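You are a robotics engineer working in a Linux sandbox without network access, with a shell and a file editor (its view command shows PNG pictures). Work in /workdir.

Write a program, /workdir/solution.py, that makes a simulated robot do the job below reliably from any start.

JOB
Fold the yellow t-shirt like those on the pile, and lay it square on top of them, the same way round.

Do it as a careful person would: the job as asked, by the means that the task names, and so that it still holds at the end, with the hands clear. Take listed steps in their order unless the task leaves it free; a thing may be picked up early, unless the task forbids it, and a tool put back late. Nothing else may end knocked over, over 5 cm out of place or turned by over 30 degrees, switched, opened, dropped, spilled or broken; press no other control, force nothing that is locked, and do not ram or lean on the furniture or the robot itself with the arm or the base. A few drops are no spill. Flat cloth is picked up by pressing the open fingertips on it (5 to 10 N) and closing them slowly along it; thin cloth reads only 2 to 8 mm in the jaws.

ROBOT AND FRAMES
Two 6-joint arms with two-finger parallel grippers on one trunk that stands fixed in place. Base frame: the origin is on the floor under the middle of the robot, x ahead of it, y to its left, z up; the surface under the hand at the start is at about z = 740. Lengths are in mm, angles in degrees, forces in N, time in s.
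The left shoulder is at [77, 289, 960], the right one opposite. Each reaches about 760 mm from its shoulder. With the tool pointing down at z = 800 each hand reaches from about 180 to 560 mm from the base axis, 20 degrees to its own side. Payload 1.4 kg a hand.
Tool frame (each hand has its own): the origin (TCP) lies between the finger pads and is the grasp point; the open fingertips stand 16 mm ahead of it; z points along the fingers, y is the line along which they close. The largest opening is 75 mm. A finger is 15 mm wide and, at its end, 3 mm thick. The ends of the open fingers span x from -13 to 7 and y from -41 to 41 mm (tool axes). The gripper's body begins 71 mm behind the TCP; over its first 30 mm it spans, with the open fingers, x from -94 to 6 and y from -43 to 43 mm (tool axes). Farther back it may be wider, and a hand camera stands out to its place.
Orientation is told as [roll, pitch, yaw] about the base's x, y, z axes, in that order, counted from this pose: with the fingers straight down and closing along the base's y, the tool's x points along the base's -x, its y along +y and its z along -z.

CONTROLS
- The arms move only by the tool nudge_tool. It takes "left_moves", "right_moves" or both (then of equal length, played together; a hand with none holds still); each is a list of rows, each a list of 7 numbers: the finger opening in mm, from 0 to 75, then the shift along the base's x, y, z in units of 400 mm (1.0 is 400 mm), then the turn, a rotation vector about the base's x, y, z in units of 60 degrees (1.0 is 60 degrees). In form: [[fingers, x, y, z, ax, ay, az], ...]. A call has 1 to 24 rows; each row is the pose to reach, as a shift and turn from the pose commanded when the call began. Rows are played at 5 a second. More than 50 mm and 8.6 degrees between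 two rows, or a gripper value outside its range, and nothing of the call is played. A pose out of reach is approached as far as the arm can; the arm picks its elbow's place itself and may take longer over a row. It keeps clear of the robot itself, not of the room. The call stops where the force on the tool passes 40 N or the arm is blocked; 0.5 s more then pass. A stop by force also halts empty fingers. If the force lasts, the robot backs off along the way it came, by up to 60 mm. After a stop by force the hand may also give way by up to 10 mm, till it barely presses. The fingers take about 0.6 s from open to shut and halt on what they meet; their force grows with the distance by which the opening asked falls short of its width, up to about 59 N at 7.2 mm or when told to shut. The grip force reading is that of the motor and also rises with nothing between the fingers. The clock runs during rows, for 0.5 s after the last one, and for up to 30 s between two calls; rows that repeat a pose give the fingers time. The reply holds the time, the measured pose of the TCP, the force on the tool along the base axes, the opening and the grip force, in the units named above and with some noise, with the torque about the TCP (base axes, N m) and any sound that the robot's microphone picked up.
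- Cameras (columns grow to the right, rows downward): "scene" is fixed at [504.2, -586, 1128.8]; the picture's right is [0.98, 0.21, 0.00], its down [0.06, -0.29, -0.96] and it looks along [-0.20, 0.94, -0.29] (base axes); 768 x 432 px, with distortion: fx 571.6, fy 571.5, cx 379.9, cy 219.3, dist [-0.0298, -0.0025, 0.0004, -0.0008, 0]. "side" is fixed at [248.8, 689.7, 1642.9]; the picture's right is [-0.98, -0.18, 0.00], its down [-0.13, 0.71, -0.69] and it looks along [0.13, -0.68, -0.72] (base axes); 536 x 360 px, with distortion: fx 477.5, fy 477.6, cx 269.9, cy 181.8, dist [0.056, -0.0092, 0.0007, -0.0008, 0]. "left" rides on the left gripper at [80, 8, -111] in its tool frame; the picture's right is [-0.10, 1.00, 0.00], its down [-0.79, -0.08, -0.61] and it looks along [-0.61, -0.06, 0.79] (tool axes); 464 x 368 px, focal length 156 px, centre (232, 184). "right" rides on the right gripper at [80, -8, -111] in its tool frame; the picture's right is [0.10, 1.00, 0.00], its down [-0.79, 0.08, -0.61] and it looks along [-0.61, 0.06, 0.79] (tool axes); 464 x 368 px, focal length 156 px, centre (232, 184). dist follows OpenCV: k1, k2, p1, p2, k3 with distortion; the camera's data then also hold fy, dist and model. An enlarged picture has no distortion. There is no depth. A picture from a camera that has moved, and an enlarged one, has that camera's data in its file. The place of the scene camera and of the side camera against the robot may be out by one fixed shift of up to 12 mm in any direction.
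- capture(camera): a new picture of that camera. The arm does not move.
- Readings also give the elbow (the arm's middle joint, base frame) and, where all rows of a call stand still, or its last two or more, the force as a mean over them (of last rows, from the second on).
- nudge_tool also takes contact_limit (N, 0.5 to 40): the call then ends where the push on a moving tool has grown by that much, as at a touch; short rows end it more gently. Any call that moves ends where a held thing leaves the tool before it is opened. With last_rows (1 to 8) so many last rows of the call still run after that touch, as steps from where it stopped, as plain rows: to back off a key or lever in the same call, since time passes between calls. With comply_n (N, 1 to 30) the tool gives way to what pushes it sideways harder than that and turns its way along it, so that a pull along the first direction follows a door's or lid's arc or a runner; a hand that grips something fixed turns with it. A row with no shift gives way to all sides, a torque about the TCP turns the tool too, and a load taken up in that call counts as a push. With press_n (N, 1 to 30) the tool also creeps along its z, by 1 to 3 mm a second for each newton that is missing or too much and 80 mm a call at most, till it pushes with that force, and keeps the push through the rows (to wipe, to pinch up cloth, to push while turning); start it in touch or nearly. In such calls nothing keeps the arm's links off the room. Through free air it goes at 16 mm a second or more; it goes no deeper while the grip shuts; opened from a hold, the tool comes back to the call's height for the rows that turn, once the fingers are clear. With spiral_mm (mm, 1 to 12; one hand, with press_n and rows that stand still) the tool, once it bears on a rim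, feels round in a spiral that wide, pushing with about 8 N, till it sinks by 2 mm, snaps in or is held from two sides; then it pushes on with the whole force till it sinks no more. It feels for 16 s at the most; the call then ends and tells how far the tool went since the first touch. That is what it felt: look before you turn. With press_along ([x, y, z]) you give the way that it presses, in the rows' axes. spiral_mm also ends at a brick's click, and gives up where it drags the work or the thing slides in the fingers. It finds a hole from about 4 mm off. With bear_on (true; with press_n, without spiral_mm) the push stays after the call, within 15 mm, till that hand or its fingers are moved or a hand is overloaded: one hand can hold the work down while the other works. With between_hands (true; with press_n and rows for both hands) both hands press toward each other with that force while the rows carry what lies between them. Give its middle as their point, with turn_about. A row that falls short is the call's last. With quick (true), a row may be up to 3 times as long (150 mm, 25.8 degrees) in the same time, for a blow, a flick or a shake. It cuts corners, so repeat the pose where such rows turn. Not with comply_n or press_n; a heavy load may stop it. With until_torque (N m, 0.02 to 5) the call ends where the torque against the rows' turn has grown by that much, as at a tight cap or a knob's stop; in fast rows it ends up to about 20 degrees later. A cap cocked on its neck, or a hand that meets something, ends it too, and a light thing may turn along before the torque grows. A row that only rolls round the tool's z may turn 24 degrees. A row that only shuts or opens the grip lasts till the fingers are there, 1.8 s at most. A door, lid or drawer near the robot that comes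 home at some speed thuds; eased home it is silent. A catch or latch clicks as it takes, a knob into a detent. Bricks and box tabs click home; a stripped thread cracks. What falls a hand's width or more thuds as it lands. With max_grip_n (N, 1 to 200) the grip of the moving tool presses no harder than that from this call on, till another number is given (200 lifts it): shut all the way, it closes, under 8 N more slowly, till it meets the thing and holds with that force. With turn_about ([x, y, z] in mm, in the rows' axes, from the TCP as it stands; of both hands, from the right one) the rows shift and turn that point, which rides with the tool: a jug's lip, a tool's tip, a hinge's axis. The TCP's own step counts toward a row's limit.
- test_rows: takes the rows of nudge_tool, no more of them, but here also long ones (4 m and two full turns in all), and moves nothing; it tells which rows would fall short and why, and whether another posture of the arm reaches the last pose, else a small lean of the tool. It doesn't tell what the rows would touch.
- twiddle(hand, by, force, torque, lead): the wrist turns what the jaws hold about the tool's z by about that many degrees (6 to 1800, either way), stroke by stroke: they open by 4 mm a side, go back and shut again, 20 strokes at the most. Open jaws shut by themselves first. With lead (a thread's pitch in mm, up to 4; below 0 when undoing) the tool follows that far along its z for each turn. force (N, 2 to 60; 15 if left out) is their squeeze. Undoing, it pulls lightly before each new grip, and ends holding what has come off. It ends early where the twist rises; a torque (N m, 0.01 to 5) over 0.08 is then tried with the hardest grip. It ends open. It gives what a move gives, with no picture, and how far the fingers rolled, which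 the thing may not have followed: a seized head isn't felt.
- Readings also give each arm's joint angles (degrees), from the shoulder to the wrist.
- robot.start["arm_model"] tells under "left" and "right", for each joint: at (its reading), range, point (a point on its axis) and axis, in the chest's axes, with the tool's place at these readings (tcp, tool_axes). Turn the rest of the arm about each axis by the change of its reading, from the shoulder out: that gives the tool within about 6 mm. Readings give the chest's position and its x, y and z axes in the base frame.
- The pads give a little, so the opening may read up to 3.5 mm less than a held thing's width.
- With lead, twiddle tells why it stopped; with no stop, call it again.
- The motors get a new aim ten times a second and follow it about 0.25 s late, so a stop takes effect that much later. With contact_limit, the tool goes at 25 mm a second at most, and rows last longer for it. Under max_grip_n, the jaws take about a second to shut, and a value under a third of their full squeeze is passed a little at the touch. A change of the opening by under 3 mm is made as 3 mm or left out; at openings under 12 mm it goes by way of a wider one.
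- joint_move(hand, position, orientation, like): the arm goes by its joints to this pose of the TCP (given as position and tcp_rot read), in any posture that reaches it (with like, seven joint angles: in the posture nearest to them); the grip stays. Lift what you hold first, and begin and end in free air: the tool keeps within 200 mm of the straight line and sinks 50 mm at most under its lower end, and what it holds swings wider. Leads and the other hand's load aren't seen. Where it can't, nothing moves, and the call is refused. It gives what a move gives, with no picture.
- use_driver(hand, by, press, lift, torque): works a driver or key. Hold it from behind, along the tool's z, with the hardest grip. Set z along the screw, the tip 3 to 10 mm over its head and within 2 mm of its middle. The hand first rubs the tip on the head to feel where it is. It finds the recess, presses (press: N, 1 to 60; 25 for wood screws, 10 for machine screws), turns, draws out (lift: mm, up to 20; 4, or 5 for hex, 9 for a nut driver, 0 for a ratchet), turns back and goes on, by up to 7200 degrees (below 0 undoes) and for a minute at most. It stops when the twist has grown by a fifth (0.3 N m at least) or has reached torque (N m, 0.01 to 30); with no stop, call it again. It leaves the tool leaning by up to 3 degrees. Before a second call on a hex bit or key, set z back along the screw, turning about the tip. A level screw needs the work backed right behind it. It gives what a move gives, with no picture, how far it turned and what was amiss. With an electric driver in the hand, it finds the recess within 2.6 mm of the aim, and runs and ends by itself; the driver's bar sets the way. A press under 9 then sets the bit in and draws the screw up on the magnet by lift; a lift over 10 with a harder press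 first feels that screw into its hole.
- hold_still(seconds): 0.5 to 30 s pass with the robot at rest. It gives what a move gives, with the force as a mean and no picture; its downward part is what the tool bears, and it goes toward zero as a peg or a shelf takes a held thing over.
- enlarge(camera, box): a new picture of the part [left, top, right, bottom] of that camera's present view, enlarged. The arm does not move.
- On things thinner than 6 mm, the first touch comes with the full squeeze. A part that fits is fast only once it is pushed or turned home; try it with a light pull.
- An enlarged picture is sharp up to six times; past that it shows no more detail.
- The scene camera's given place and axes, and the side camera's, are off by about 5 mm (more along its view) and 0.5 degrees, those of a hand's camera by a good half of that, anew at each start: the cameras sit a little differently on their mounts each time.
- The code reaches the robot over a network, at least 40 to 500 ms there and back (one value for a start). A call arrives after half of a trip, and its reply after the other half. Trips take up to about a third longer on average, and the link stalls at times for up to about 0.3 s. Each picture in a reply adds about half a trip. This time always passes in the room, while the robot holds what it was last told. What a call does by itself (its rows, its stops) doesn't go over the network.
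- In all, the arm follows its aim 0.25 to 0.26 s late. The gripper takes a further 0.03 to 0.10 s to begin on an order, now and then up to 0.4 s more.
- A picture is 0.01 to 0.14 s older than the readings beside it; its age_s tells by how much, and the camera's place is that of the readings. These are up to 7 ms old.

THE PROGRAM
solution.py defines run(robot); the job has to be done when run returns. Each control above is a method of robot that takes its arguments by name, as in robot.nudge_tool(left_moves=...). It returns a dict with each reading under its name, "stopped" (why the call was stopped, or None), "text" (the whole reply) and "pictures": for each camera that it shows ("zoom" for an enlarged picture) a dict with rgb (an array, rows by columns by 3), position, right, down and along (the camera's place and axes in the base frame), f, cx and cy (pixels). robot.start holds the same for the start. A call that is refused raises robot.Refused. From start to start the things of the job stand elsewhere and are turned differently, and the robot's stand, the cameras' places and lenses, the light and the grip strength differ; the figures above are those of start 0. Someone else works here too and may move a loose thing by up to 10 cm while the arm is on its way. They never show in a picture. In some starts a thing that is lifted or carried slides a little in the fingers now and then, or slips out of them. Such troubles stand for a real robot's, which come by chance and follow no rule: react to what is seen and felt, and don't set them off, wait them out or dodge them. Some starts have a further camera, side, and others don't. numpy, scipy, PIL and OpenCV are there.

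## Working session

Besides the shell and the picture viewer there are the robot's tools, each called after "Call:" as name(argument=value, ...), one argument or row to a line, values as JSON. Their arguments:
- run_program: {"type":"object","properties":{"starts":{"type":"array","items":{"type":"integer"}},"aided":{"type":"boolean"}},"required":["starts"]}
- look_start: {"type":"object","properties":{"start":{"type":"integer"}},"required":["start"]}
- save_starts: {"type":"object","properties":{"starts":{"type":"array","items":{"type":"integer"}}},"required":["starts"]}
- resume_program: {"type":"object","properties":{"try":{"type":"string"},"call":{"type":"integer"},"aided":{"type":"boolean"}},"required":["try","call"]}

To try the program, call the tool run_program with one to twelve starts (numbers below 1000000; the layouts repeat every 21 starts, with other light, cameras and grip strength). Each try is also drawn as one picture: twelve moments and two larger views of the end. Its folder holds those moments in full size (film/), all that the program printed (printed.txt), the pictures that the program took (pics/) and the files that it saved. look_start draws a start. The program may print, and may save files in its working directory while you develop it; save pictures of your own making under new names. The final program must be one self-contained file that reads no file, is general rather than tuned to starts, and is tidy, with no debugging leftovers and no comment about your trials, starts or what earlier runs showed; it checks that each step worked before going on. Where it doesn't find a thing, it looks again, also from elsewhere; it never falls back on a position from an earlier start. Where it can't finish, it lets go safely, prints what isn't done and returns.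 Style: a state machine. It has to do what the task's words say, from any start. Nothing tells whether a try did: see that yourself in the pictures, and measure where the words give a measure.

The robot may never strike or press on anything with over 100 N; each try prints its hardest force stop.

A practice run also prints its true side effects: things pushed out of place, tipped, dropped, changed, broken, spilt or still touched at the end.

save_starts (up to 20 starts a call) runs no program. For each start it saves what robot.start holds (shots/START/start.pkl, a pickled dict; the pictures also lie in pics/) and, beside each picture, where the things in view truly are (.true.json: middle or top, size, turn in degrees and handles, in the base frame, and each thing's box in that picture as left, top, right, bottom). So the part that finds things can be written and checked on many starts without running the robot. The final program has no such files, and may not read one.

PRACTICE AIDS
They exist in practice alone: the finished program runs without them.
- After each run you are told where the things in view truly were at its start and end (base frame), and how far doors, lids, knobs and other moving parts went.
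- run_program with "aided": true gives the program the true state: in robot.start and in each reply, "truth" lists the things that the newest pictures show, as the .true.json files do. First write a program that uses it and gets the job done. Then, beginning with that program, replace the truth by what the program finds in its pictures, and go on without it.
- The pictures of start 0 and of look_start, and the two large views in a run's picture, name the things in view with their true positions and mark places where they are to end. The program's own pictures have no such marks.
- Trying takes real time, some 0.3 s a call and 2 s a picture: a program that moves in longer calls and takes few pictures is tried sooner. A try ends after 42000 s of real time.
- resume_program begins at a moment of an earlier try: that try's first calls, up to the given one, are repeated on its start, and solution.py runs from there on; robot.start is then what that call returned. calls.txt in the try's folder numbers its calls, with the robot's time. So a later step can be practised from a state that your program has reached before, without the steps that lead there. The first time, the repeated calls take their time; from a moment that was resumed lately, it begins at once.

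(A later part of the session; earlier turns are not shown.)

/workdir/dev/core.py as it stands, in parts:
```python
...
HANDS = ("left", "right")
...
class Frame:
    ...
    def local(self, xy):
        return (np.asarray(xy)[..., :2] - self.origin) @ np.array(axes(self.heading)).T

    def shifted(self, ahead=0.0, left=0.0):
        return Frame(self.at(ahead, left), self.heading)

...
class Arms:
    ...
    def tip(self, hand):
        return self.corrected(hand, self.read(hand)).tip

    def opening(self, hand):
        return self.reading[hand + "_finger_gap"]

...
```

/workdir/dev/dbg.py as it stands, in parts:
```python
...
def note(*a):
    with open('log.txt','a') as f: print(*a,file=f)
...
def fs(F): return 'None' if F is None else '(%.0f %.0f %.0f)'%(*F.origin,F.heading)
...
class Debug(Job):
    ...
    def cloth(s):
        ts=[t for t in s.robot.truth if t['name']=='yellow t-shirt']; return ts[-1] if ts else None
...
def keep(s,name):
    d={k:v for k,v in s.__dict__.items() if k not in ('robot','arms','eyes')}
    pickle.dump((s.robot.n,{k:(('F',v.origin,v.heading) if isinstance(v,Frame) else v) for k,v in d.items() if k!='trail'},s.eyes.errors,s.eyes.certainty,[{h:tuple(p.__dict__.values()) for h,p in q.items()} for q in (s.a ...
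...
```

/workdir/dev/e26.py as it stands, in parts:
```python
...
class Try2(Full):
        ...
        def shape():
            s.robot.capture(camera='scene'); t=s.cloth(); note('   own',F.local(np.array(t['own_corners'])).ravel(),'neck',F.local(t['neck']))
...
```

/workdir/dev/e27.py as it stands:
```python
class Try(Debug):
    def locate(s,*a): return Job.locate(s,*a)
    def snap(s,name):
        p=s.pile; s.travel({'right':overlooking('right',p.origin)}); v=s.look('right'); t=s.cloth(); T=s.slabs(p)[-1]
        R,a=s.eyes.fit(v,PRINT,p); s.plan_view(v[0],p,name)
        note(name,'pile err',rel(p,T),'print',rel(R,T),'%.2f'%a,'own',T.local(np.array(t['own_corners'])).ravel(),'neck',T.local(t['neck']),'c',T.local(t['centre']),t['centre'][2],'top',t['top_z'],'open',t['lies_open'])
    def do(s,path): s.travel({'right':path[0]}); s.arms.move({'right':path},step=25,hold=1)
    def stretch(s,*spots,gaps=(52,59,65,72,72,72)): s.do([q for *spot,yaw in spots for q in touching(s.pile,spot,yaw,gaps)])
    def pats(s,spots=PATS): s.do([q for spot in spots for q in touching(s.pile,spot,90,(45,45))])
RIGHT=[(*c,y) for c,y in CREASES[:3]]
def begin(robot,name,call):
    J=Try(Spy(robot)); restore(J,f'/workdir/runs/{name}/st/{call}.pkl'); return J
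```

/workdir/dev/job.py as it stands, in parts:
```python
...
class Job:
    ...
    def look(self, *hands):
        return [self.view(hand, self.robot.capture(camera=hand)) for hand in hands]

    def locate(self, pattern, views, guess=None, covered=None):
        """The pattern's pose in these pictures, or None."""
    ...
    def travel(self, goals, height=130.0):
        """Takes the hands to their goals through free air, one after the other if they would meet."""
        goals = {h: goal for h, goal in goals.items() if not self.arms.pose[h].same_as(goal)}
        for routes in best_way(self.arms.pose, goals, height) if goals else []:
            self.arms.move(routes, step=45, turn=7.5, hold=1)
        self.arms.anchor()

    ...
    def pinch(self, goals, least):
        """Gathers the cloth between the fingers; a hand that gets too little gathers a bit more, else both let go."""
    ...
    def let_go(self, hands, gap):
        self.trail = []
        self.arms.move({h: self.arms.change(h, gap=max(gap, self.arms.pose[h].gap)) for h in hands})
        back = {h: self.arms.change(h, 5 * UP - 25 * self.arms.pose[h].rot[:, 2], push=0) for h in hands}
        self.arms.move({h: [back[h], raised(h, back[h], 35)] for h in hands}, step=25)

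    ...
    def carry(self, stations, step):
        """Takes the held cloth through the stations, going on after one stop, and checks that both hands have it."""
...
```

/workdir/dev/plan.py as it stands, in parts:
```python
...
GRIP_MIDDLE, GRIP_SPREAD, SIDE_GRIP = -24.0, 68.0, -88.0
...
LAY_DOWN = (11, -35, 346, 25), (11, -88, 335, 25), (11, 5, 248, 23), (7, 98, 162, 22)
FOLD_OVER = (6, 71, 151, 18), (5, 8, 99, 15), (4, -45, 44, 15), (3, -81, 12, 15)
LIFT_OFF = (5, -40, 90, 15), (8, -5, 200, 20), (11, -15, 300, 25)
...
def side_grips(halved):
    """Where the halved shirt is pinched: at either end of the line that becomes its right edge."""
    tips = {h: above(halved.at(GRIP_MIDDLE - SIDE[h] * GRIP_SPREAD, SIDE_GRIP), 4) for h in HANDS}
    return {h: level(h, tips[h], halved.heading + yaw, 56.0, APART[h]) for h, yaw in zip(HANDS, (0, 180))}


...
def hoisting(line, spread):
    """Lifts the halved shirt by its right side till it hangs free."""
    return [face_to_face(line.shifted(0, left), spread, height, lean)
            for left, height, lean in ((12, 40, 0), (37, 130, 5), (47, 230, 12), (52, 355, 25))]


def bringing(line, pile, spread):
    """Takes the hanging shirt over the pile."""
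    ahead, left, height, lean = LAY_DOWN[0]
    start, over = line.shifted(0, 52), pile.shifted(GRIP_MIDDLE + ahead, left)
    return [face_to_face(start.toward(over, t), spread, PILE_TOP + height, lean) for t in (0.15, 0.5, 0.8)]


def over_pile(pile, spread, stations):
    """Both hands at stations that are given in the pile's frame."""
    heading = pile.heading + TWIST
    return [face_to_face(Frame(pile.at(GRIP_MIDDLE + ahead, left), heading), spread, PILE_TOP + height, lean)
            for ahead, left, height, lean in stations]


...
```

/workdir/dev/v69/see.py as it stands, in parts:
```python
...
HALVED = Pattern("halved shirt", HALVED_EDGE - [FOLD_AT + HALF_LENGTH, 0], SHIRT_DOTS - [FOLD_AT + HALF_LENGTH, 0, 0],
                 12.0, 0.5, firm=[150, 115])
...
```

```bash
cd /workdir && export OMP_NUM_THREADS=1 OPENBLAS_NUM_THREADS=1; python3 dev/rp.py 069; cat dev/rp3.py
```

```text
94500 L0 mid [-13.  -0.] z 795.0 neck [113.   4.] print turn -4 fit 0.95 seen size [231. 183.] over 4 | pile off 11 mm -8 deg | pushes 2 
94502 L2 mid [-10.  -1.] z 793.0 neck [106.  11.] print turn 4 fit 0.97 seen size [229. 199.] over 8 | pile off 9 mm -5 deg | pushes 2 
94505 L5 mid [-16.   3.] z 792.0 neck [98. 16.] print turn 2 fit 1.00 seen size [210. 186.] over 2 | pile off 15 mm 7 deg | pushes 3 
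94506 L6 mid [ 3. -3.] z 793.0 neck [115.  -2.] print turn -1 fit 1.00 seen size [228. 189.] over 8 | pile off 4 mm -15 deg | pushes 2 
94508 L8 mid [-16.   1.] z 792.0 neck [104.   9.] print turn 5 fit 1.00 seen size [230. 197.] over 12 | pile off 14 mm -3 deg | pushes 2 
94509 L9 mid [ 0. -6.] z 792.0 neck [114.  -4.] print turn -2 fit 1.00 seen size [234. 193.] over 14 | pile off 16 mm -15 deg | pushes 2 
94511 L11 mid [1. 4.] z 793.0 neck [111.   4.] print turn -2 fit 0.95 seen size [212. 187.] over 2 | pile off 26 mm -1 deg | pushes 3 
94512 L12 mid [5. 5.] z 793.0 neck [105.  -9.] print turn -7 fit 0.76 seen size [269. 269.] over 70 | pile off 60 mm -18 deg | pushes 2 
94514 L14 mid [-3. -2.] z 794.0 neck [103.   2.] print turn -4 fit 0.87 seen size [230. 183.] over 4 | pile off 17 mm -5 deg | pushes 2 
94516 L16 mid [-13.   2.] z 793.0 neck [100.  13.] print turn 1 fit 0.88 seen size [222. 189.] over 2 | pile off 4 mm -7 deg | pushes 2 
94518 L18 mid [-7.  2.] z 792.0 neck [110.   4.] print turn -0 fit 1.00 seen size [228. 185.] over 2 | pile off 11 mm -5 deg | pushes 2 
94519 L19 mid [3. 1.] z 792.0 neck [115.   7.] print turn 2 fit 1.00 seen size [234. 188.] over 8 | pile off 17 mm -5 deg | pushes 3 
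"""replay: plan views of every located thing from the halved shirt on; rp3.py RUN starts"""
import sys,glob,json,pickle,types,cv2,numpy as np
np.set_printoptions(suppress=True,linewidth=200)
run=sys.argv[1]; only=sys.argv[2:]
st=pickle.load(open('/workdir/shots/0/start.pkl','rb')); rows=[]
for d in sorted(glob.glob(f'/workdir/runs/{run}_start*'),key=lambda s:int(s.split('start')[-1])):
    n=int(d.split('start')[-1])
    if only and str(n) not in only: continue
    m=types.ModuleType('m'); sys.modules['m']=m; exec(open(d+'/solution.py').read(),m.__dict__)
    def cam(p): return np.array(p['position']),np.column_stack([p['right'],p['down'],p['along']])
    MOUNT={}
    for h in m.HANDS:
        R=m.from_rpy(st[h+'_tcp_rot']); c,A=cam(st['pictures'][h]); MOUNT[h]=R.T@(c-np.array(st[h+'_position'])),R.T@A
    def load(f):
        p=json.load(open(f[:-3]+'json')); p['rgb']=cv2.imread(f)[:,:,::-1]; return p
    Q={h:sorted(glob.glob(f'{d}/pics/*_{h}.png')) for h in m.HANDS}
    class R:
        Refused=KeyError; start=st
    tiles=[]; out=[]
    def plan(s,V,F,z,txt):
        cells=m.grid(np.arange(175,-175,-1.),np.arange(175,-175,-1.)); pos,turn=s.eyes.camera(V)
        loc=(np.dstack([F.at(cells[...,0],cells[...,1]),np.full(cells.shape[:2],740.+z)])-pos)@turn
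        o=cv2.remap(np.ascontiguousarray(V.rgb),(V.centre+V.focal*loc[...,:2]/loc[...,2:]).astype(np.float32),None,cv2.INTER_CUBIC)[:,:,::-1]
        o=np.clip(o*1.2,0,255).astype(np.uint8).copy(); cv2.polylines(o,[(175-m.PILE_CORNERS)[:,::-1].round().astype(np.int32)],True,(255,120,0),1)
        cv2.putText(o,f'{n} {txt}',(4,14),0,0.5,(0,0,255)); tiles.append(o)
    def rel(F,T): return '(%.0f %.0f %.0f)'%(*T.local(F.origin),m.wrap(F.heading-T.heading))
    class J(m.Job):
        def view(s,h,reply=None):
            p=load(Q[h].pop(0)); c,A=cam(p); u,_,v=np.linalg.svd(A@MOUNT[h][1].T); Rt=u@v
            V=m.View(h,p,m.Pose(c-Rt@MOUNT[h][0]+16*Rt[:,2],Rt,0)); V.rgb=p['rgb']; s.last=V; return V
        def look(s,*hs): return [s.view(h) for h in hs]
        def find_halved(s):
            v=m.Job.find_halved(s); s.hv=v[0]; return v
        def fold_onto_pile(s):
            plan(s,s.hv,s.halved,12,'halved'); out.append('halved '+rel(s.halved,m.HALVING_PLACE)+' pile '+rel(s.pile,m.FOLDING_PLACE)); return m.Job.fold_onto_pile(s)
        def find_pile(s):
            b=s.pile; v=m.Job.find_pile(s)
            if s.laid and not s.attempts['seen']:
                s.attempts['seen']=1; plan(s,v[0],b,60,'laid'); P,a=s.eyes.fit(v,m.PRINT,s.pile); out.append('stack '+rel(s.pile,b)+' print '+rel(P,b))
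            elif s.laid and s.attempts['push the pile back']: plan(s,v[0],s.pile,60,'pushed')
            return v
        travel=press=let_go=carry=lambda *a,**k:None
        pinch=lambda *a:True; spread=lambda s:72.; near_down=lambda s,g:{h:np.zeros(3) for h in g}
    j=J(R); j.arms.move=lambda *a,**k:None
    try: j.run()
    except IndexError: print('OUT OF PICTURES')
    print(n,*out,flush=True); cv2.imwrite(d+'/halved.png',tiles[0]); cv2.imwrite(d+'/laid.png',tiles[1])
    rows.append(np.hstack((tiles+[tiles[0]*0]*5)[:5]))
cv2.imwrite('/workdir/dev/t.png',np.vstack(rows))
```

View /workdir/dev/t.png

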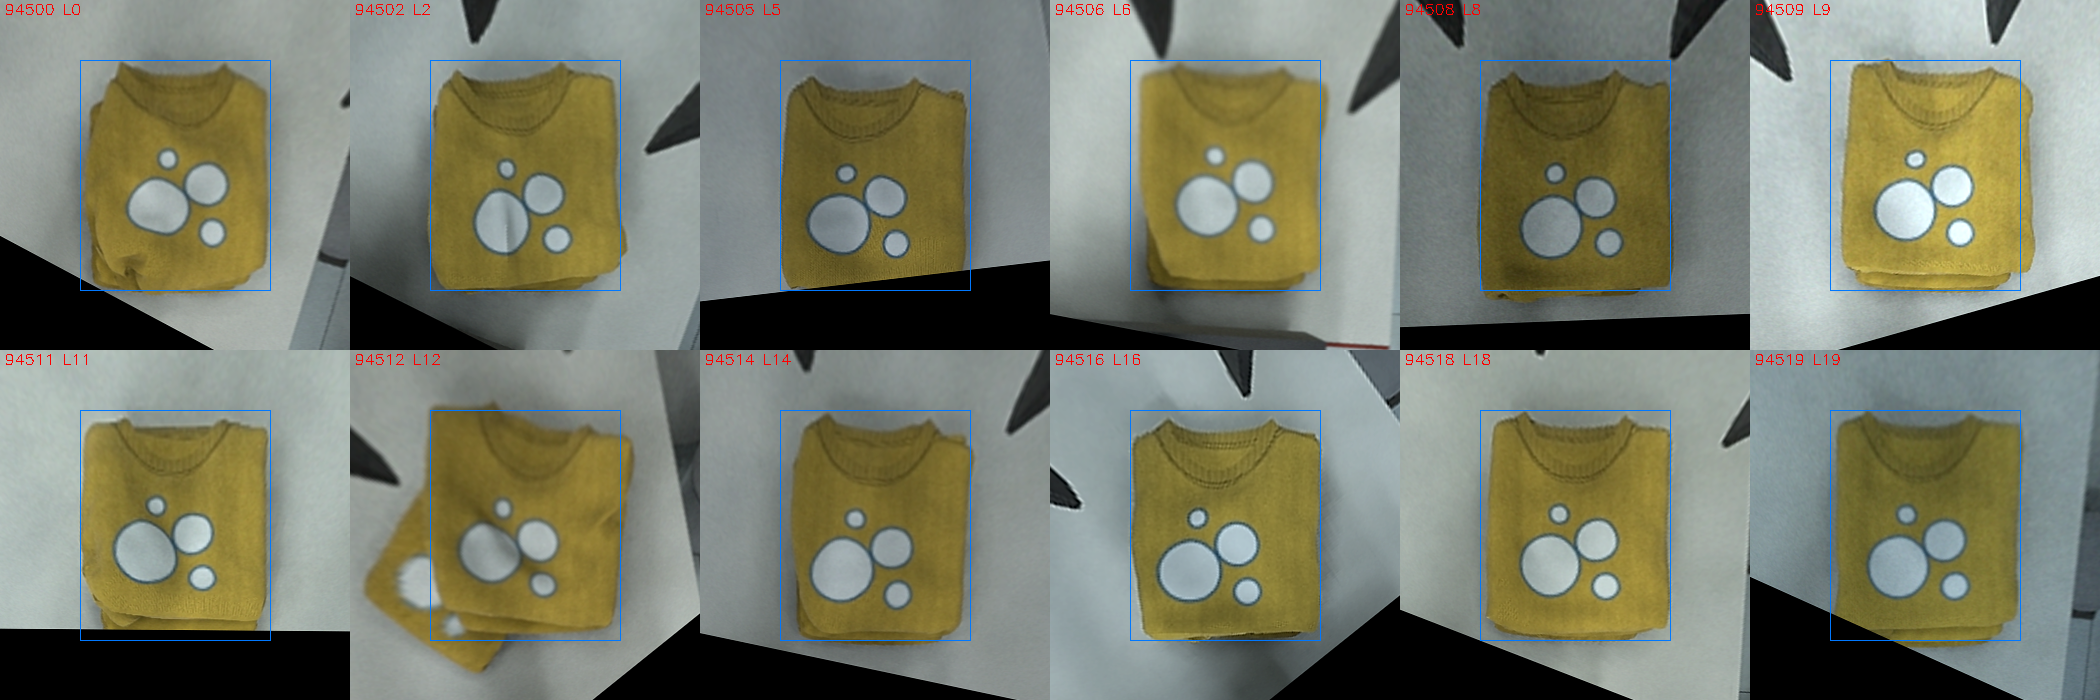

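```bash
cd /workdir && export OMP_NUM_THREADS=1 OPENBLAS_NUM_THREADS=1; python3 dev/rp3.py 069 94500 94506 94518 94511; python3 dev/rp3.py 062 73500 73501; python3 dev/rp3.py 063 84006 84007; python3 - <<'EOF'
import cv2,numpy as np
ds=['069_start94500','062_start73500','063_start84006','069_start94506','069_start94511','069_start94518']
rows=[np.hstack([cv2.imread(f'/workdir/runs/{d}/{n}.png') for d in ds]) for n in ('halved','laid')]
cv2.imwrite('/workdir/dev/t.png',np.vstack(rows))
EOF
```

```text
94500 halved (97 2 2) pile (1 -13 8) stack (9 -2 1) print (16 1 -2)
94506 halved (94 3 2) pile (6 -10 7) stack (10 -7 -1) print (21 -1 -0)
94511 halved (100 -5 -1) pile (4 -17 8) stack (8 -2 -1) print (15 7 -1)
94518 halved (104 -2 2) pile (10 -8 6) stack (5 -2 -1) print (10 10 0)
73500 halved (101 -1 1) pile (1 -12 7) stack (4 -1 0) print (13 3 0)
73501 halved (103 -8 -0) pile (8 -13 8) stack (2 -2 1) print (12 7 1)
84006 halved (103 -0 0) pile (6 -12 7) stack (5 -4 1) print (13 5 1)
84007 halved (97 -1 1) pile (7 -10 8) stack (10 -2 -1) print (15 6 -2)
```

View /workdir/dev/t.png

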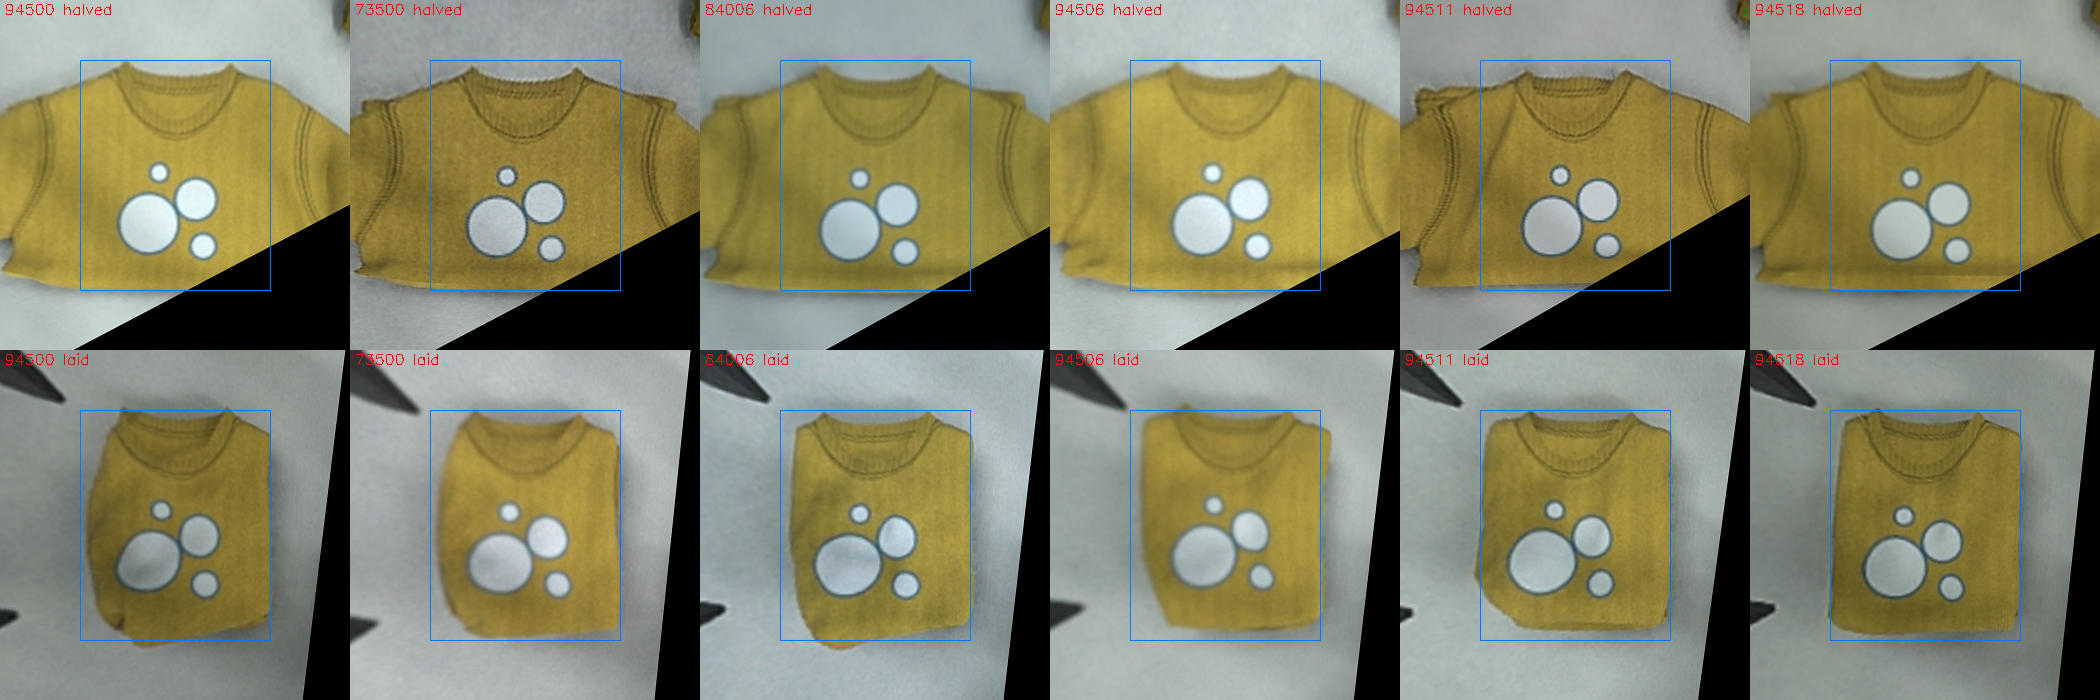

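```bash
cd /workdir && cat > dev/e31.py <<'EOF'
def shot(J,name):
    r=J.robot.capture(camera='scene'); cv2.imwrite(name+'_s.png',np.asarray(r['pictures']['scene']['rgb'],np.uint8)[:,:,::-1])
    if 'side' in J.cams:
        r=J.robot.capture(camera='side'); cv2.imwrite(name+'_d.png',np.asarray(r['pictures']['side']['rgb'],np.uint8)[:,:,::-1])
    t=J.cloth(); T=J.pile; A=J.arms
    if t: c=np.array(t['own_corners']); note(name,'own',np.column_stack([T.local(c),c[:,2]-740]).ravel(),'neck',T.local(t['neck']),'tips',*[np.r_[T.local(A.tip(h)),A.tip(h)[2]-740] for h in HANDS],'g',*[A.opening(h) for h in HANDS])
def fold(s,legs=None):
    line, spread = s.halved.shifted(GRIP_MIDDLE, SIDE_GRIP), s.spread(); note('spread',spread); shot(s,'a0')
    H=hoisting(line, spread); s.carry(H[:2], 28); shot(s,'a1'); s.carry(H[2:], 28); shot(s,'a2')
    s.carry(bringing(line, s.pile, spread), 25); shot(s,'a3')
    for k,(stations, step) in enumerate(legs or ((LAY_DOWN[:2], 22),(LAY_DOWN[2:], 22), (FOLD_OVER, 20), (LIFT_OFF, 25), (LAY_DOWN[:2], 22),(LAY_DOWN[2:], 22), (FOLD_OVER, 16))):
        s.carry(over_pile(s.pile, spread, stations), step); shot(s,'b%d'%k)
    s.laid = True
    s.let_go(HANDS, 24); s.travel({'left':s.PARKED['left']}); s.snap('laid')
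def pick(J):
    J.cams=['scene']
    try: J.robot.capture(camera='side'); J.cams.append('side')
    except J.robot.Refused: pass
    seen=J.locate(HALVED,J.look(*HANDS),J.halved,J.under_pile); note('seen',fs(seen),fs(J.halved)); J.halved=seen or J.halved
    t=J.cloth(); note('own',J.halved.local(np.array(t['own_corners'])).ravel(),'neck',J.halved.local(t['neck']))
    return J.pinch(side_grips(J.halved), {"left": 3.0, "right": 3.7})
EOF
cat > dev/go.py <<'EOF'
def run(robot):
    J=begin(robot,'069_start94500',46); note(np.array2string(J.eyes.errors,precision=1))
    pick(J); fold(J)
EOF
cat runs/069_start94500/calls.txt | sed -n 38,66p | cut -c1-80; ls runs/069_start94500/st
dev/mk.sh dev/core.py dev/see.py dev/plan.py dev/job.py dev/dbg.py dev/e27.py dev/e31.py dev/go.py
```

```text
38 82.6 s nudge_tool
39 84.3 s nudge_tool
40 86.5 s nudge_tool
41 87.8 s nudge_tool
42 92.0 s nudge_tool
43 92.2 s capture
44 95.3 s nudge_tool
45 95.5 s capture
46 101.7 s nudge_tool
47 101.8 s capture
48 102.1 s capture
49 104.3 s nudge_tool
50 106.0 s nudge_tool
51 111.7 s nudge_tool
52 112.8 s nudge_tool
53 117.6 s nudge_tool
54 121.3 s nudge_tool
55 126.2 s nudge_tool
56 129.9 s nudge_tool
57 134.3 s nudge_tool
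58 138.9 s nudge_tool
59 143.2 s nudge_tool
60 144.7 s nudge_tool
61 146.2 s nudge_tool
62 150.8 s nudge_tool
63 158.1 s nudge_tool
64 163.5 s nudge_tool
65 168.9 s nudge_tool
66 174.4 s nudge_tool
1.pkl
16.pkl
18.pkl
20.pkl
26.pkl
28.pkl
34.pkl
36.pkl
4.pkl
42.pkl
44.pkl
46.pkl
62.pkl
71.pkl
73.pkl
75.pkl
79.pkl
81.pkl
85.pkl
87.pkl
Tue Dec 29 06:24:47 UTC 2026
```

Call:
resume_program(
  try="069_start94500",
  call=46,
  aided=true,
)

```text
start 94500: the program ran to its end; ended at 163 s after 44 calls; force stops 0; side effects: tee pile was pushed out of place; picture: runs/075_start94500/film.png
truly, at the start (base frame, mm): yellow t-shirt middle [469.0, 71.0, 742.0], its own corners (two of the hem, then the upper outer ends) [[229.0, 225.0, 742.0], [247.0, -107.0, 742.0], [597.0, -175.0, 743.0], [570.0, 329.0, 743.0]], the middle of its top edge [672.0, 82.0, 742.0], 100% lying open; folded yellow t-shirt middle [460.0, -405.0, 771.0], turned -65.0 degrees; folded yellow t-shirt middle [457.0, -405.0, 750.0], turned -67.0 degrees
truly, at the end (base frame, mm): yellow t-shirt middle [425.0, -191.0, 797.0], its own corners (two of the hem, then the upper outer ends) [[417.0, -253.0, 783.0], [450.0, -276.0, 785.0], [480.0, -189.0, 803.0], [379.0, -211.0, 783.0]], the middle of its top edge [485.0, -294.0, 786.0], 26% lying open; folded yellow t-shirt middle [430.0, -195.0, 771.0], turned -152.0 degrees; folded yellow t-shirt middle [429.0, -191.0, 750.0], turned -153.0 degrees
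```

```bash
cd /workdir; cat runs/075_start94500/log.txt; ls runs/075_start94500; python3 - <<'EOF'
import cv2,numpy as np,glob
fs=sorted(glob.glob('/workdir/runs/075_start94500/*_s.png'))
ims=[]
for f in fs:
    im=cv2.imread(f); cv2.putText(im,f.split('/')[-1],(4,14),0,0.5,(0,0,255)); ims.append(im[:, 120:620])
while len(ims)%4: ims.append(ims[0]*0)
cv2.imwrite('/workdir/dev/t.png',np.vstack([np.hstack(ims[i:i+4]) for i in range(0,len(ims),4)]))
EOF
```

```text
[[ 0.1  0.1 -0.1 -0.  -1.6  3.1  0.2  0.1 -0.   0.5 -0.9  0.7]
 [-0.2  0.1 -0.1 -2.2  3.4  0.4  0.4  0.2  0.   0.7  0.7  5.2]]
seen (485 167 -51) (493 170 -49)
own [  76.  185.   65. -123.  -14. -179.   -4.  190.] neck [110.   6.]
- pressed #51 t=106.4 w399 | l [360. 182. 747.] e[-4. -0. -0.] F[-1. -1. 13.] g56.0 | r [446.  79. 746.] e[2. 6. 9.] F[ 1.  1. 13.] g55.8
- pinched #53 t=113.2 w119 | l [361. 177. 748.] e[-3. -5.  1.] F[-3.  1.  5.] g6.2 | r [445.  80. 746.] e[1. 7. 9.] F[-3. -2.  7.] g5.3
spread 68.06896871444252
a0 own [-262.  403.    2. -208.  130.    4. -267.   39.    1. -344.  394.    1.] neck [-188.  234.] tips [-361.  112.    8.] [-237.  141.    6.] g 6.2 5.3
a1 own [-253.  372.    2. -211.  167.   84. -277.  139.    5. -339.  392.    1.] neck [-184.  223.] tips [-371.  154.  135.] [-241.  171.  120.] g 6.1 5.1
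a2 own [-224.  176.   89. -217.  187.  310. -276.  169.  223. -280.  229.   32.] neck [-185.  200.] tips [-376.  163.  356.] [-246.  191.  350.] g 6.1 5.0
a3 own [ 12. -22. 122.  20. -10. 345. -33. -15. 253. -31.  38.  61.] neck [52. -2.] tips [-138.   -1.  380.] [ -3.   8. 385.] g 6.1 5.0
b0 own [  65. -119.  109.   75. -107.  332.   23. -108.  240.   20.  -59.   51.] neck [ 109. -100.] tips [-79. -96. 369.] [ 55. -86. 377.] g 5.9 5.0
b1 own [ 55. -33.  44.  80.  81. 158.  19.  73.  77.   9. -49.  43.] neck [115.  98.] tips [-88.  96. 201.] [ 49.  99. 200.] g 4.2 5.0
b2 own [ 59. -33.  43.  75. -32.  46.  17.  36.  55.   9. -49.  42.] neck [108.  -3.] tips [-90. -81.  56.] [ 45. -75.  55.] g 4.0 5.0
b3 own [ 54. -31.  80.  81. -32. 284.  24. -29. 208.   5. -25.  43.] neck [108. -22.] tips [-77. -27. 336.] [ 57. -11. 341.] g 3.8 4.8
b4 own [  50.  -98.  109.   77. -106.  313.   20. -103.  239.    6.  -55.   59.] neck [104. -96.] tips [-80. -97. 371.] [ 54. -86. 374.] g 3.8 4.8
b5 own [ 46. -38.  52.  82.  85. 149.  21.  75.  77.  -8. -51.  43.] neck [118.  97.] tips [-87.  98. 200.] [ 49. 101. 200.] g 3.7 4.8
b6 own [ 45. -39.  43.  81. -23.  43.  18.  44.  64. -10. -53.  43.] neck [112.  -2.] tips [-88. -80.  57.] [ 46. -73.  54.] g 3.7 4.8
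- opening #85 t=149.8 w608 | l [ 319. -154.  797.] e[5. 2. 3.] F[ 1. -1.  3.] g3.7 | r [ 388. -269.  794.] e[3. 3. 0.] F[ 6.  0. -0.] g4.8
laid pile err (0 1 -0) print (17 8 -1) 0.89 own [ 45. -39.  81. -20.  18.  47. -10. -53.] neck [113.   2.] c [-6. -3.] 797.0 top 821.0 open 0.26
a0_d.png
a0_s.png
a1_d.png
a1_s.png
a2_d.png
a2_s.png
a3_d.png
a3_s.png
b0_d.png
b0_s.png
b1_d.png
b1_s.png
b2_d.png
b2_s.png
b3_d.png
b3_s.png
b4_d.png
b4_s.png
b5_d.png
b5_s.png
b6_d.png
b6_s.png
calls.txt
film
film.png
laid.png
log.txt
pics
printed.txt
solution.py
```

View /workdir/dev/t.png

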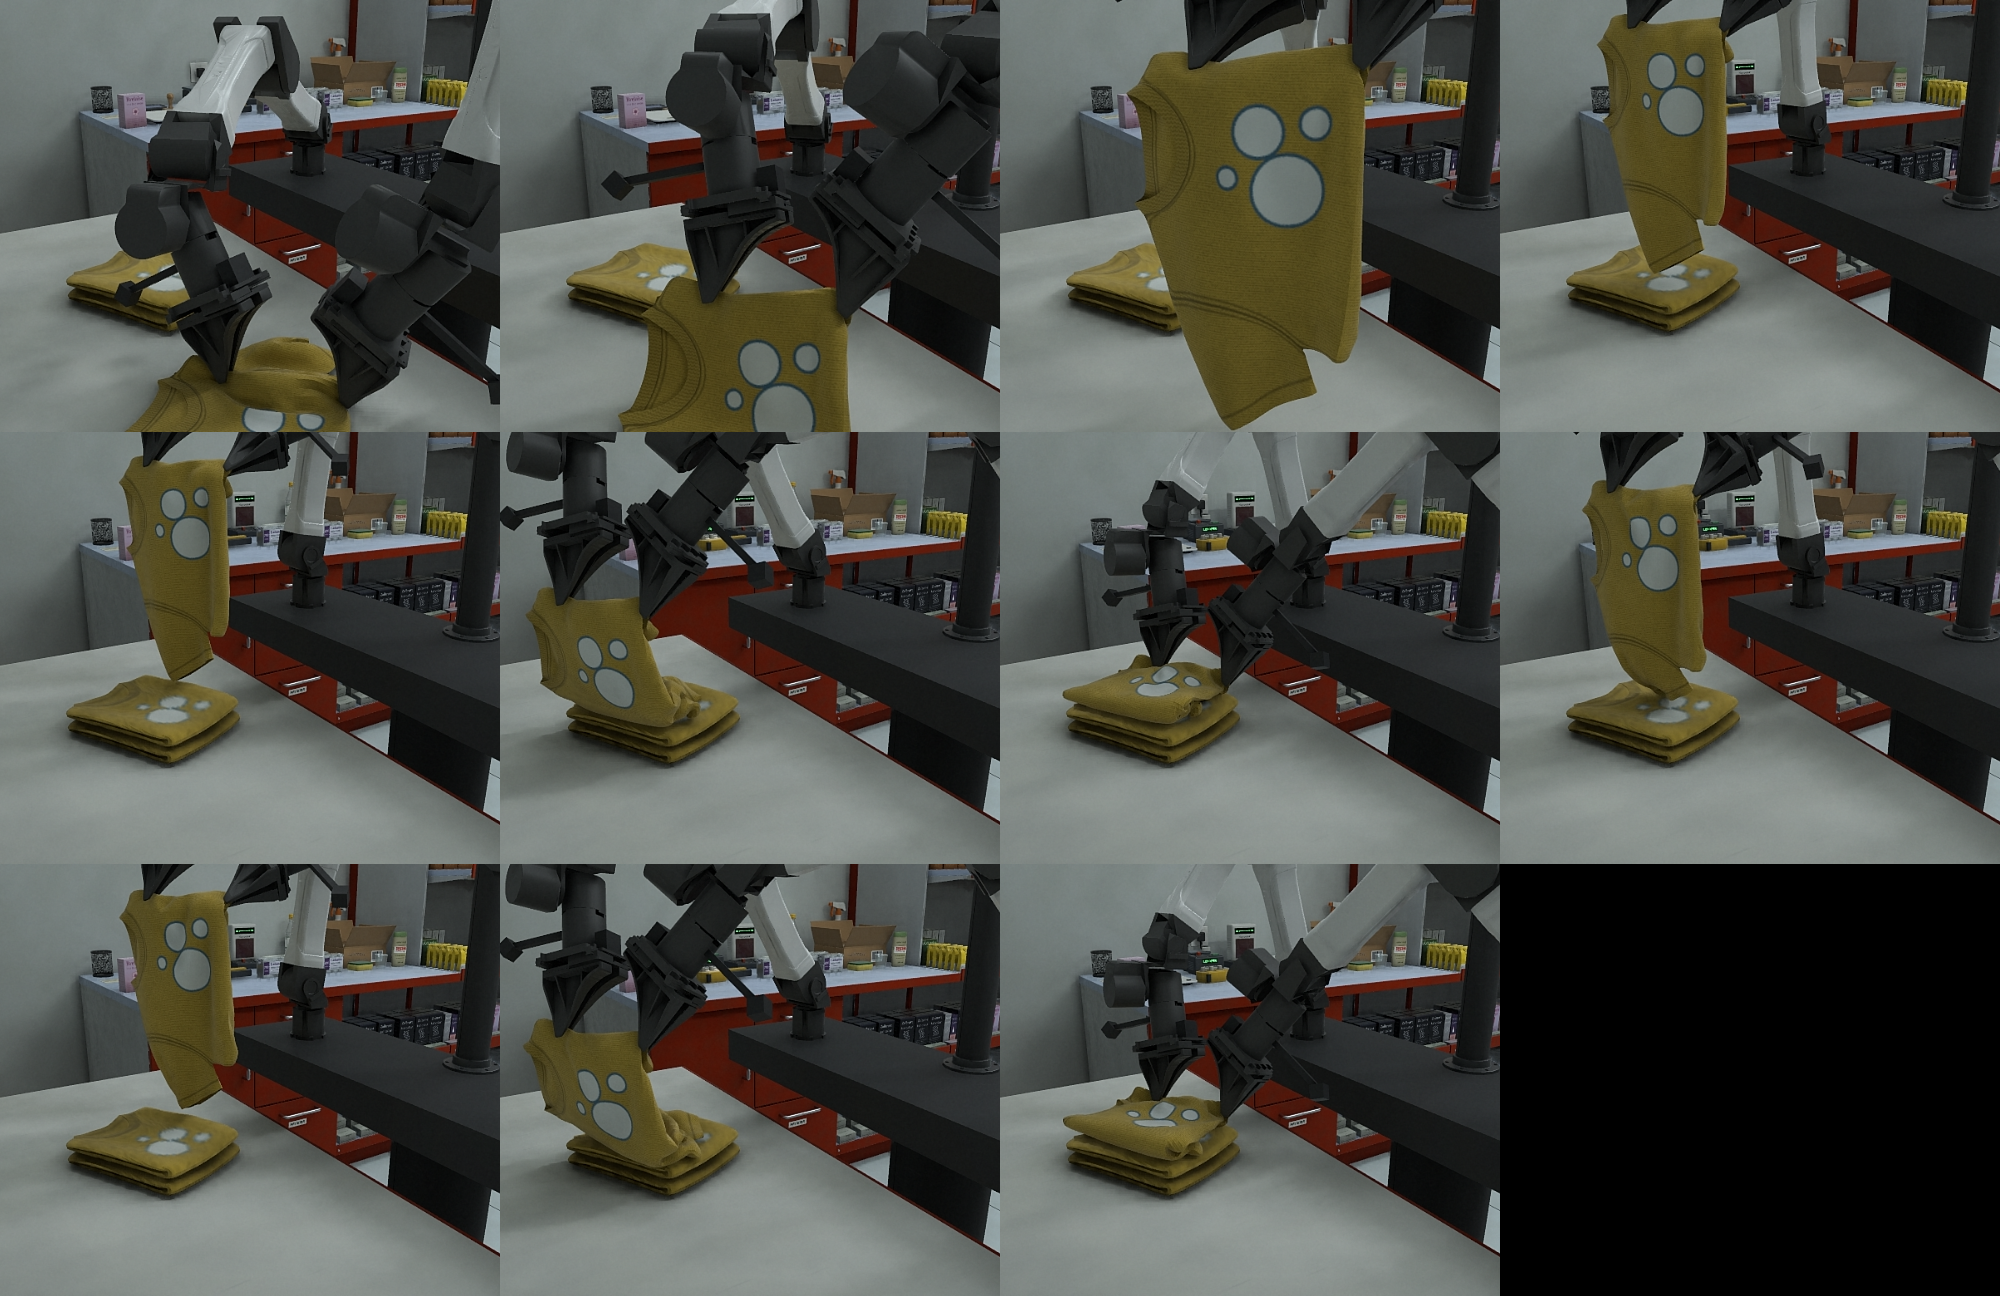

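```bash
cd /workdir && python3 - <<'EOF'
import cv2,numpy as np,glob
d='/workdir/runs/075_start94500/'
r1=[cv2.resize(cv2.imread(d+n+'_s.png')[130:350,140:400],None,fx=2,fy=2,interpolation=cv2.INTER_CUBIC) for n in ('b1','b2','b5','b6')]
a=np.hstack(r1)
r2=np.hstack([cv2.resize(cv2.imread(d+n+'_d.png'),(520,349)) for n in ('a3','b0','b1','b2')])
r3=np.hstack([cv2.resize(cv2.imread(d+n+'_d.png'),(520,349)) for n in ('b3','b4','b5','b6')])
cv2.imwrite('/workdir/dev/t.png',np.clip(np.vstack([a,r2,r3])*1.4,0,255).astype(np.uint8))
EOF
```

```text
(no output)
```

View /workdir/dev/t.png

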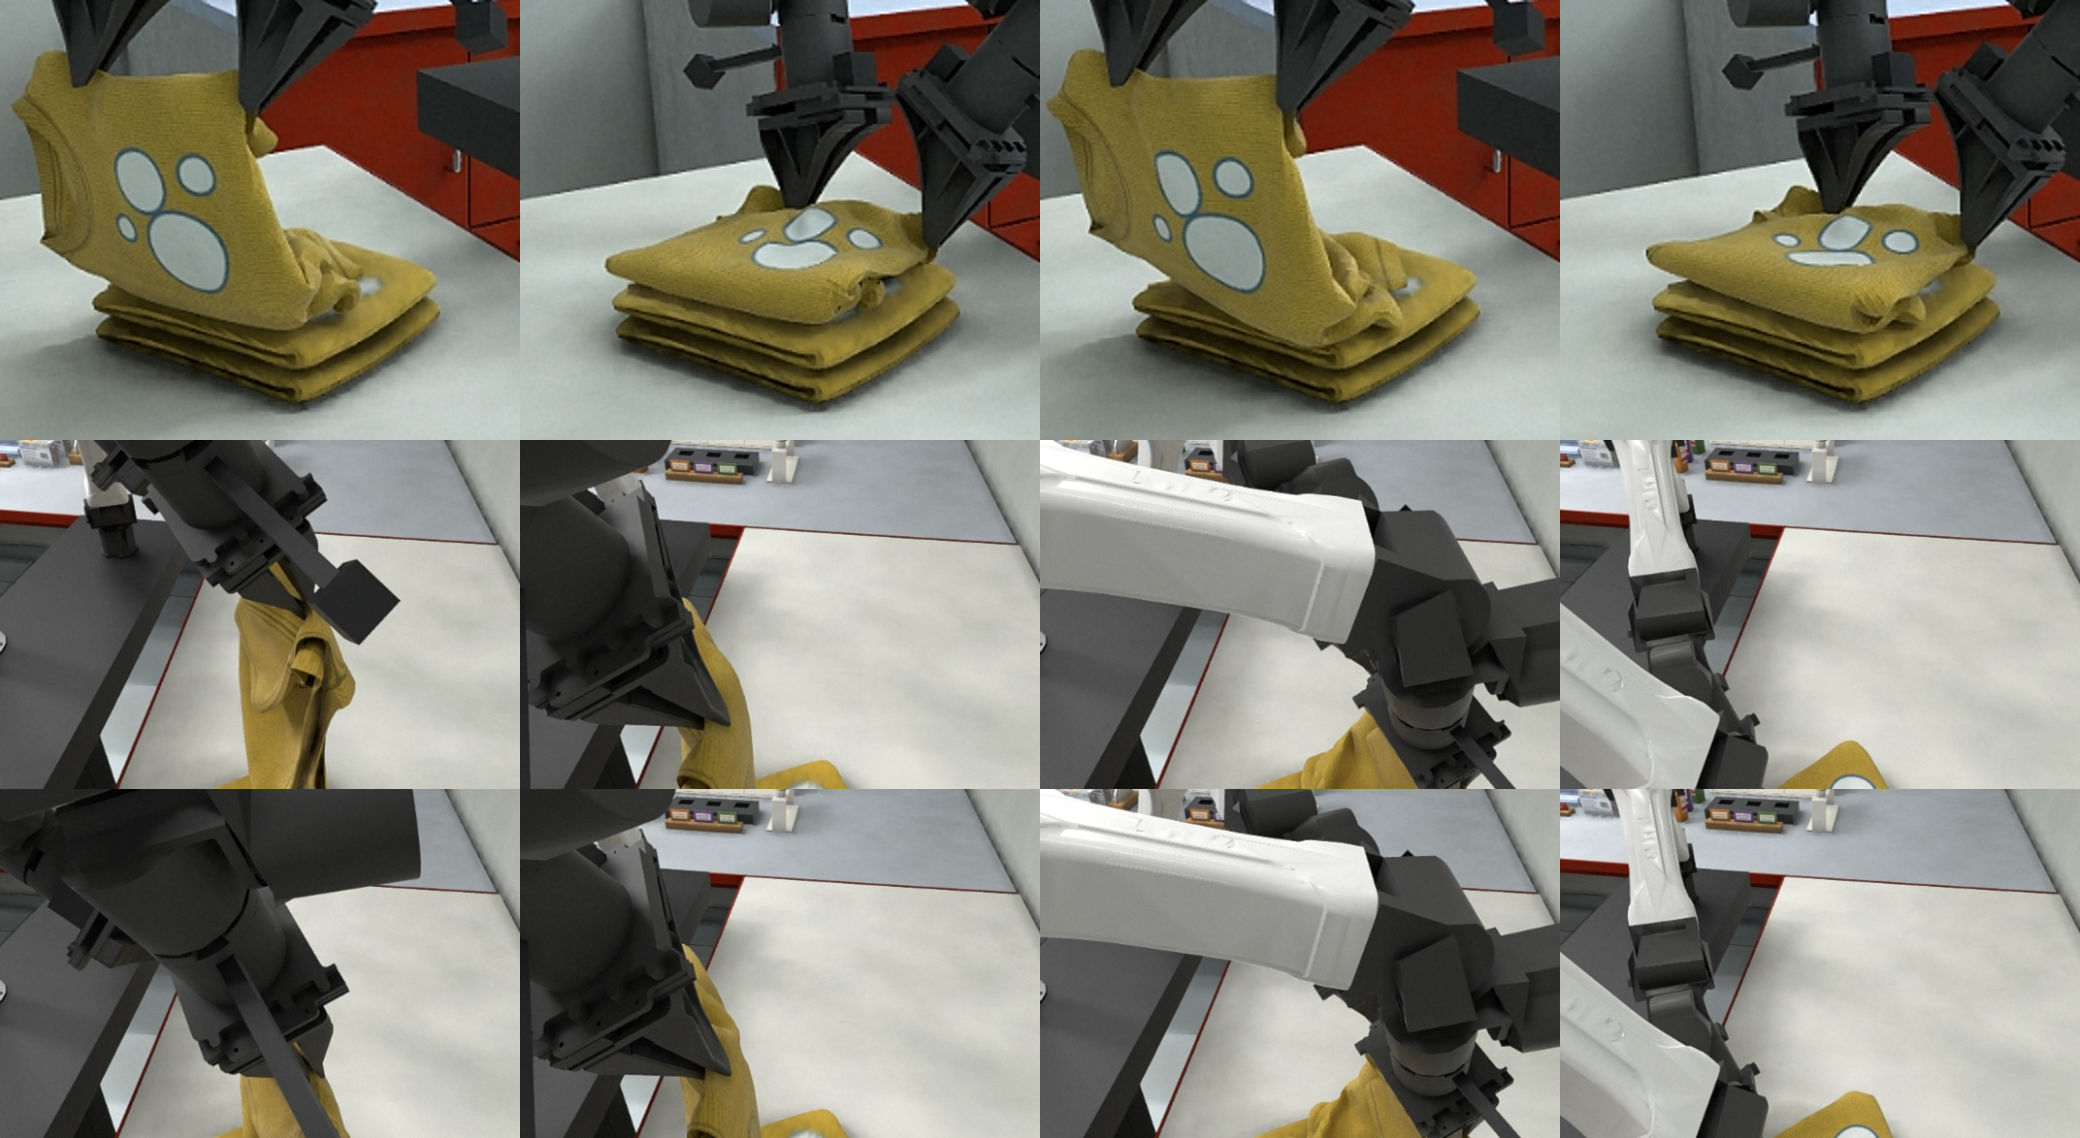

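```bash
cd /workdir && cat >> dev/e31.py <<'EOF'
def variants(s,vs,keep_at=None):
    s.cams=['scene']
    line, spread = s.halved.shifted(GRIP_MIDDLE, SIDE_GRIP), s.spread(); note('spread',spread)
    s.carry(hoisting(line, spread), 28); s.carry(bringing(line, s.pile, spread), 25); keep(s,'hanging')
    tries(s,vs,spread)
def tries(s,vs,spread):
    for k,(lay,over) in enumerate(vs):
        if k: s.carry(over_pile(s.pile, spread, LIFT_OFF), 25)
        s.carry(over_pile(s.pile, spread, lay), 22); shot(s,'v%da'%k)
        s.carry(over_pile(s.pile, spread, over), 18); shot(s,'v%db'%k)
    s.laid = True
    s.let_go(HANDS, 24); s.travel({'left':s.PARKED['left']}); s.snap('laid')
V1=LAY_DOWN[:2]+((11,-20,264,24),(11,45,248,23),(9,104,222,22),(7,102,162,22))
V2=LAY_DOWN[:2]+((11,-30,262,24),(11,50,243,23),(9,125,205,22),(7,98,162,22))
EOF
cat > dev/go.py <<'EOF'
def run(robot):
    J=begin(robot,'069_start94500',46)
    pick(J); variants(J,[(V1,FOLD_OVER),(V1,FOLD_OVER),(V2,FOLD_OVER),(V2,FOLD_OVER)])
EOF
cat > dev/vs.py <<'EOF'
import cv2,numpy as np,glob,sys
rows=[]
for r in sys.argv[1:]:
  for d in glob.glob(f'/workdir/runs/{r}_*/'):
    for s in 'ab':
        ims=[cv2.resize(cv2.imread(f)[130:350,140:400],None,fx=1.5,fy=1.5,interpolation=cv2.INTER_CUBIC) for f in sorted(glob.glob(d+f'v*{s}_s.png'))]
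        if s=='b': ims.append(cv2.resize(cv2.imread(d+'laid.png'),(330,330)))
        rows.append(np.hstack(ims))
w=max(r.shape[1] for r in rows)
cv2.imwrite('/workdir/dev/t.png',np.clip(np.vstack([np.pad(r,((0,0),(0,w-r.shape[1]),(0,0))) for r in rows])*1.4,0,255).astype(np.uint8))
EOF
dev/mk.sh dev/core.py dev/see.py dev/plan.py dev/job.py dev/dbg.py dev/e27.py dev/e31.py dev/go.py
```

```text
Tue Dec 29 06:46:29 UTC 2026
```

Call:
resume_program(
  try="069_start94500",
  call=46,
  aided=true,
)

```text
start 94500: the program crashed; ended at 127 s after 17 calls; force stops 1, the hardest at 40 N; side effects: tee pile was pushed out of place; kid tee is still touched; picture: runs/076_start94500/film.png
truly, at the start (base frame, mm): yellow t-shirt middle [469.0, 71.0, 742.0], its own corners (two of the hem, then the upper outer ends) [[229.0, 225.0, 742.0], [247.0, -107.0, 742.0], [597.0, -175.0, 743.0], [570.0, 329.0, 743.0]], the middle of its top edge [672.0, 82.0, 742.0], 100% lying open; folded yellow t-shirt middle [460.0, -405.0, 771.0], turned -65.0 degrees; folded yellow t-shirt middle [457.0, -405.0, 750.0], turned -67.0 degrees
truly, at the end (base frame, mm): yellow t-shirt middle [490.0, 172.0, 748.0], its own corners (two of the hem, then the upper outer ends) [[671.0, 215.0, 742.0], [448.0, 47.0, 746.0], [344.0, 52.0, 741.0], [630.0, 285.0, 741.0]], the middle of its top edge [547.0, 75.0, 745.0], 49% lying open; folded yellow t-shirt middle [429.0, -191.0, 750.0], turned -153.0 degrees; folded yellow t-shirt middle [430.0, -195.0, 771.0], turned -152.0 degrees
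Traceback (most recent call last):
  File "solution.py", line 1247, in run
    pick(J); variants(J,[(V1,FOLD_OVER),(V1,FOLD_OVER),(V2,FOLD_OVER),(V2,FOLD_OVER)])
    ~~~~^^^
  File "solution.py", line 1230, in pick
    return J.pinch(side_grips(J.halved), {"left": 3.0, "right": 3.7})
           ~~~~~~~^^^^^^^^^^^^^^^^^^^^^^^^^^^^^^^^^^^^^^^^^^^^^^^^^^^
  File "solution.py", line 1165, in pinch
    def pinch(s,goals,least): r=Job.pinch(s,goals,least); s.log('pinched',goals); return r
                                ~~~~~~~~~^^^^^^^^^^^^^^^
  File "solution.py", line 952, in pinch
    self.press({h: replace(p, gap=min(p.gap, most)) for h, p in goals.items()}, push)
    ~~~~~~~~~~^^^^^^^^^^^^^^^^^^^^^^^^^^^^^^^^^^^^^^^^^^^^^^^^^^^^^^^^^^^^^^^^^^^^^^^
  File "solution.py", line 1163, in press
    def press(s,goals,push): Job.press(s,goals,push); s.log('pressed',goals)
                             ~~~~~~~~~^^^^^^^^^^^^^^
  File "solution.py", line 946, in press
    self.arms.move({h: [replace(p, tip=p.tip + miss[h] + height * UP, push=push * part)
    ~~~~~~~~~~~~~~^^^^^^^^^^^^^^^^^^^^^^^^^^^^^^^^^^^^^^^^^^^^^^^^^^^^^^^^^^^^^^^^^^^^^
  File "solution.py", line 284, in move
    self.play(rows[first:first + 24])
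    ~~~~~~~~~^^^^^^^^^^^^^^^^^^^^^^^^
  File "solution.py", line 308, in play
    self.check(rows[0])
    ~~~~~~~~~~^^^^^^^^^
  File "solution.py", line 316, in check
    raise Halted(self.reading["stopped"] or "a pose was out of reach")
<run_path>.Halted: stopped in row 4 (left hand): the force on the tool passed its limit at 40 N (the readings are from after the stop); the commanded pose is now the measured one
```

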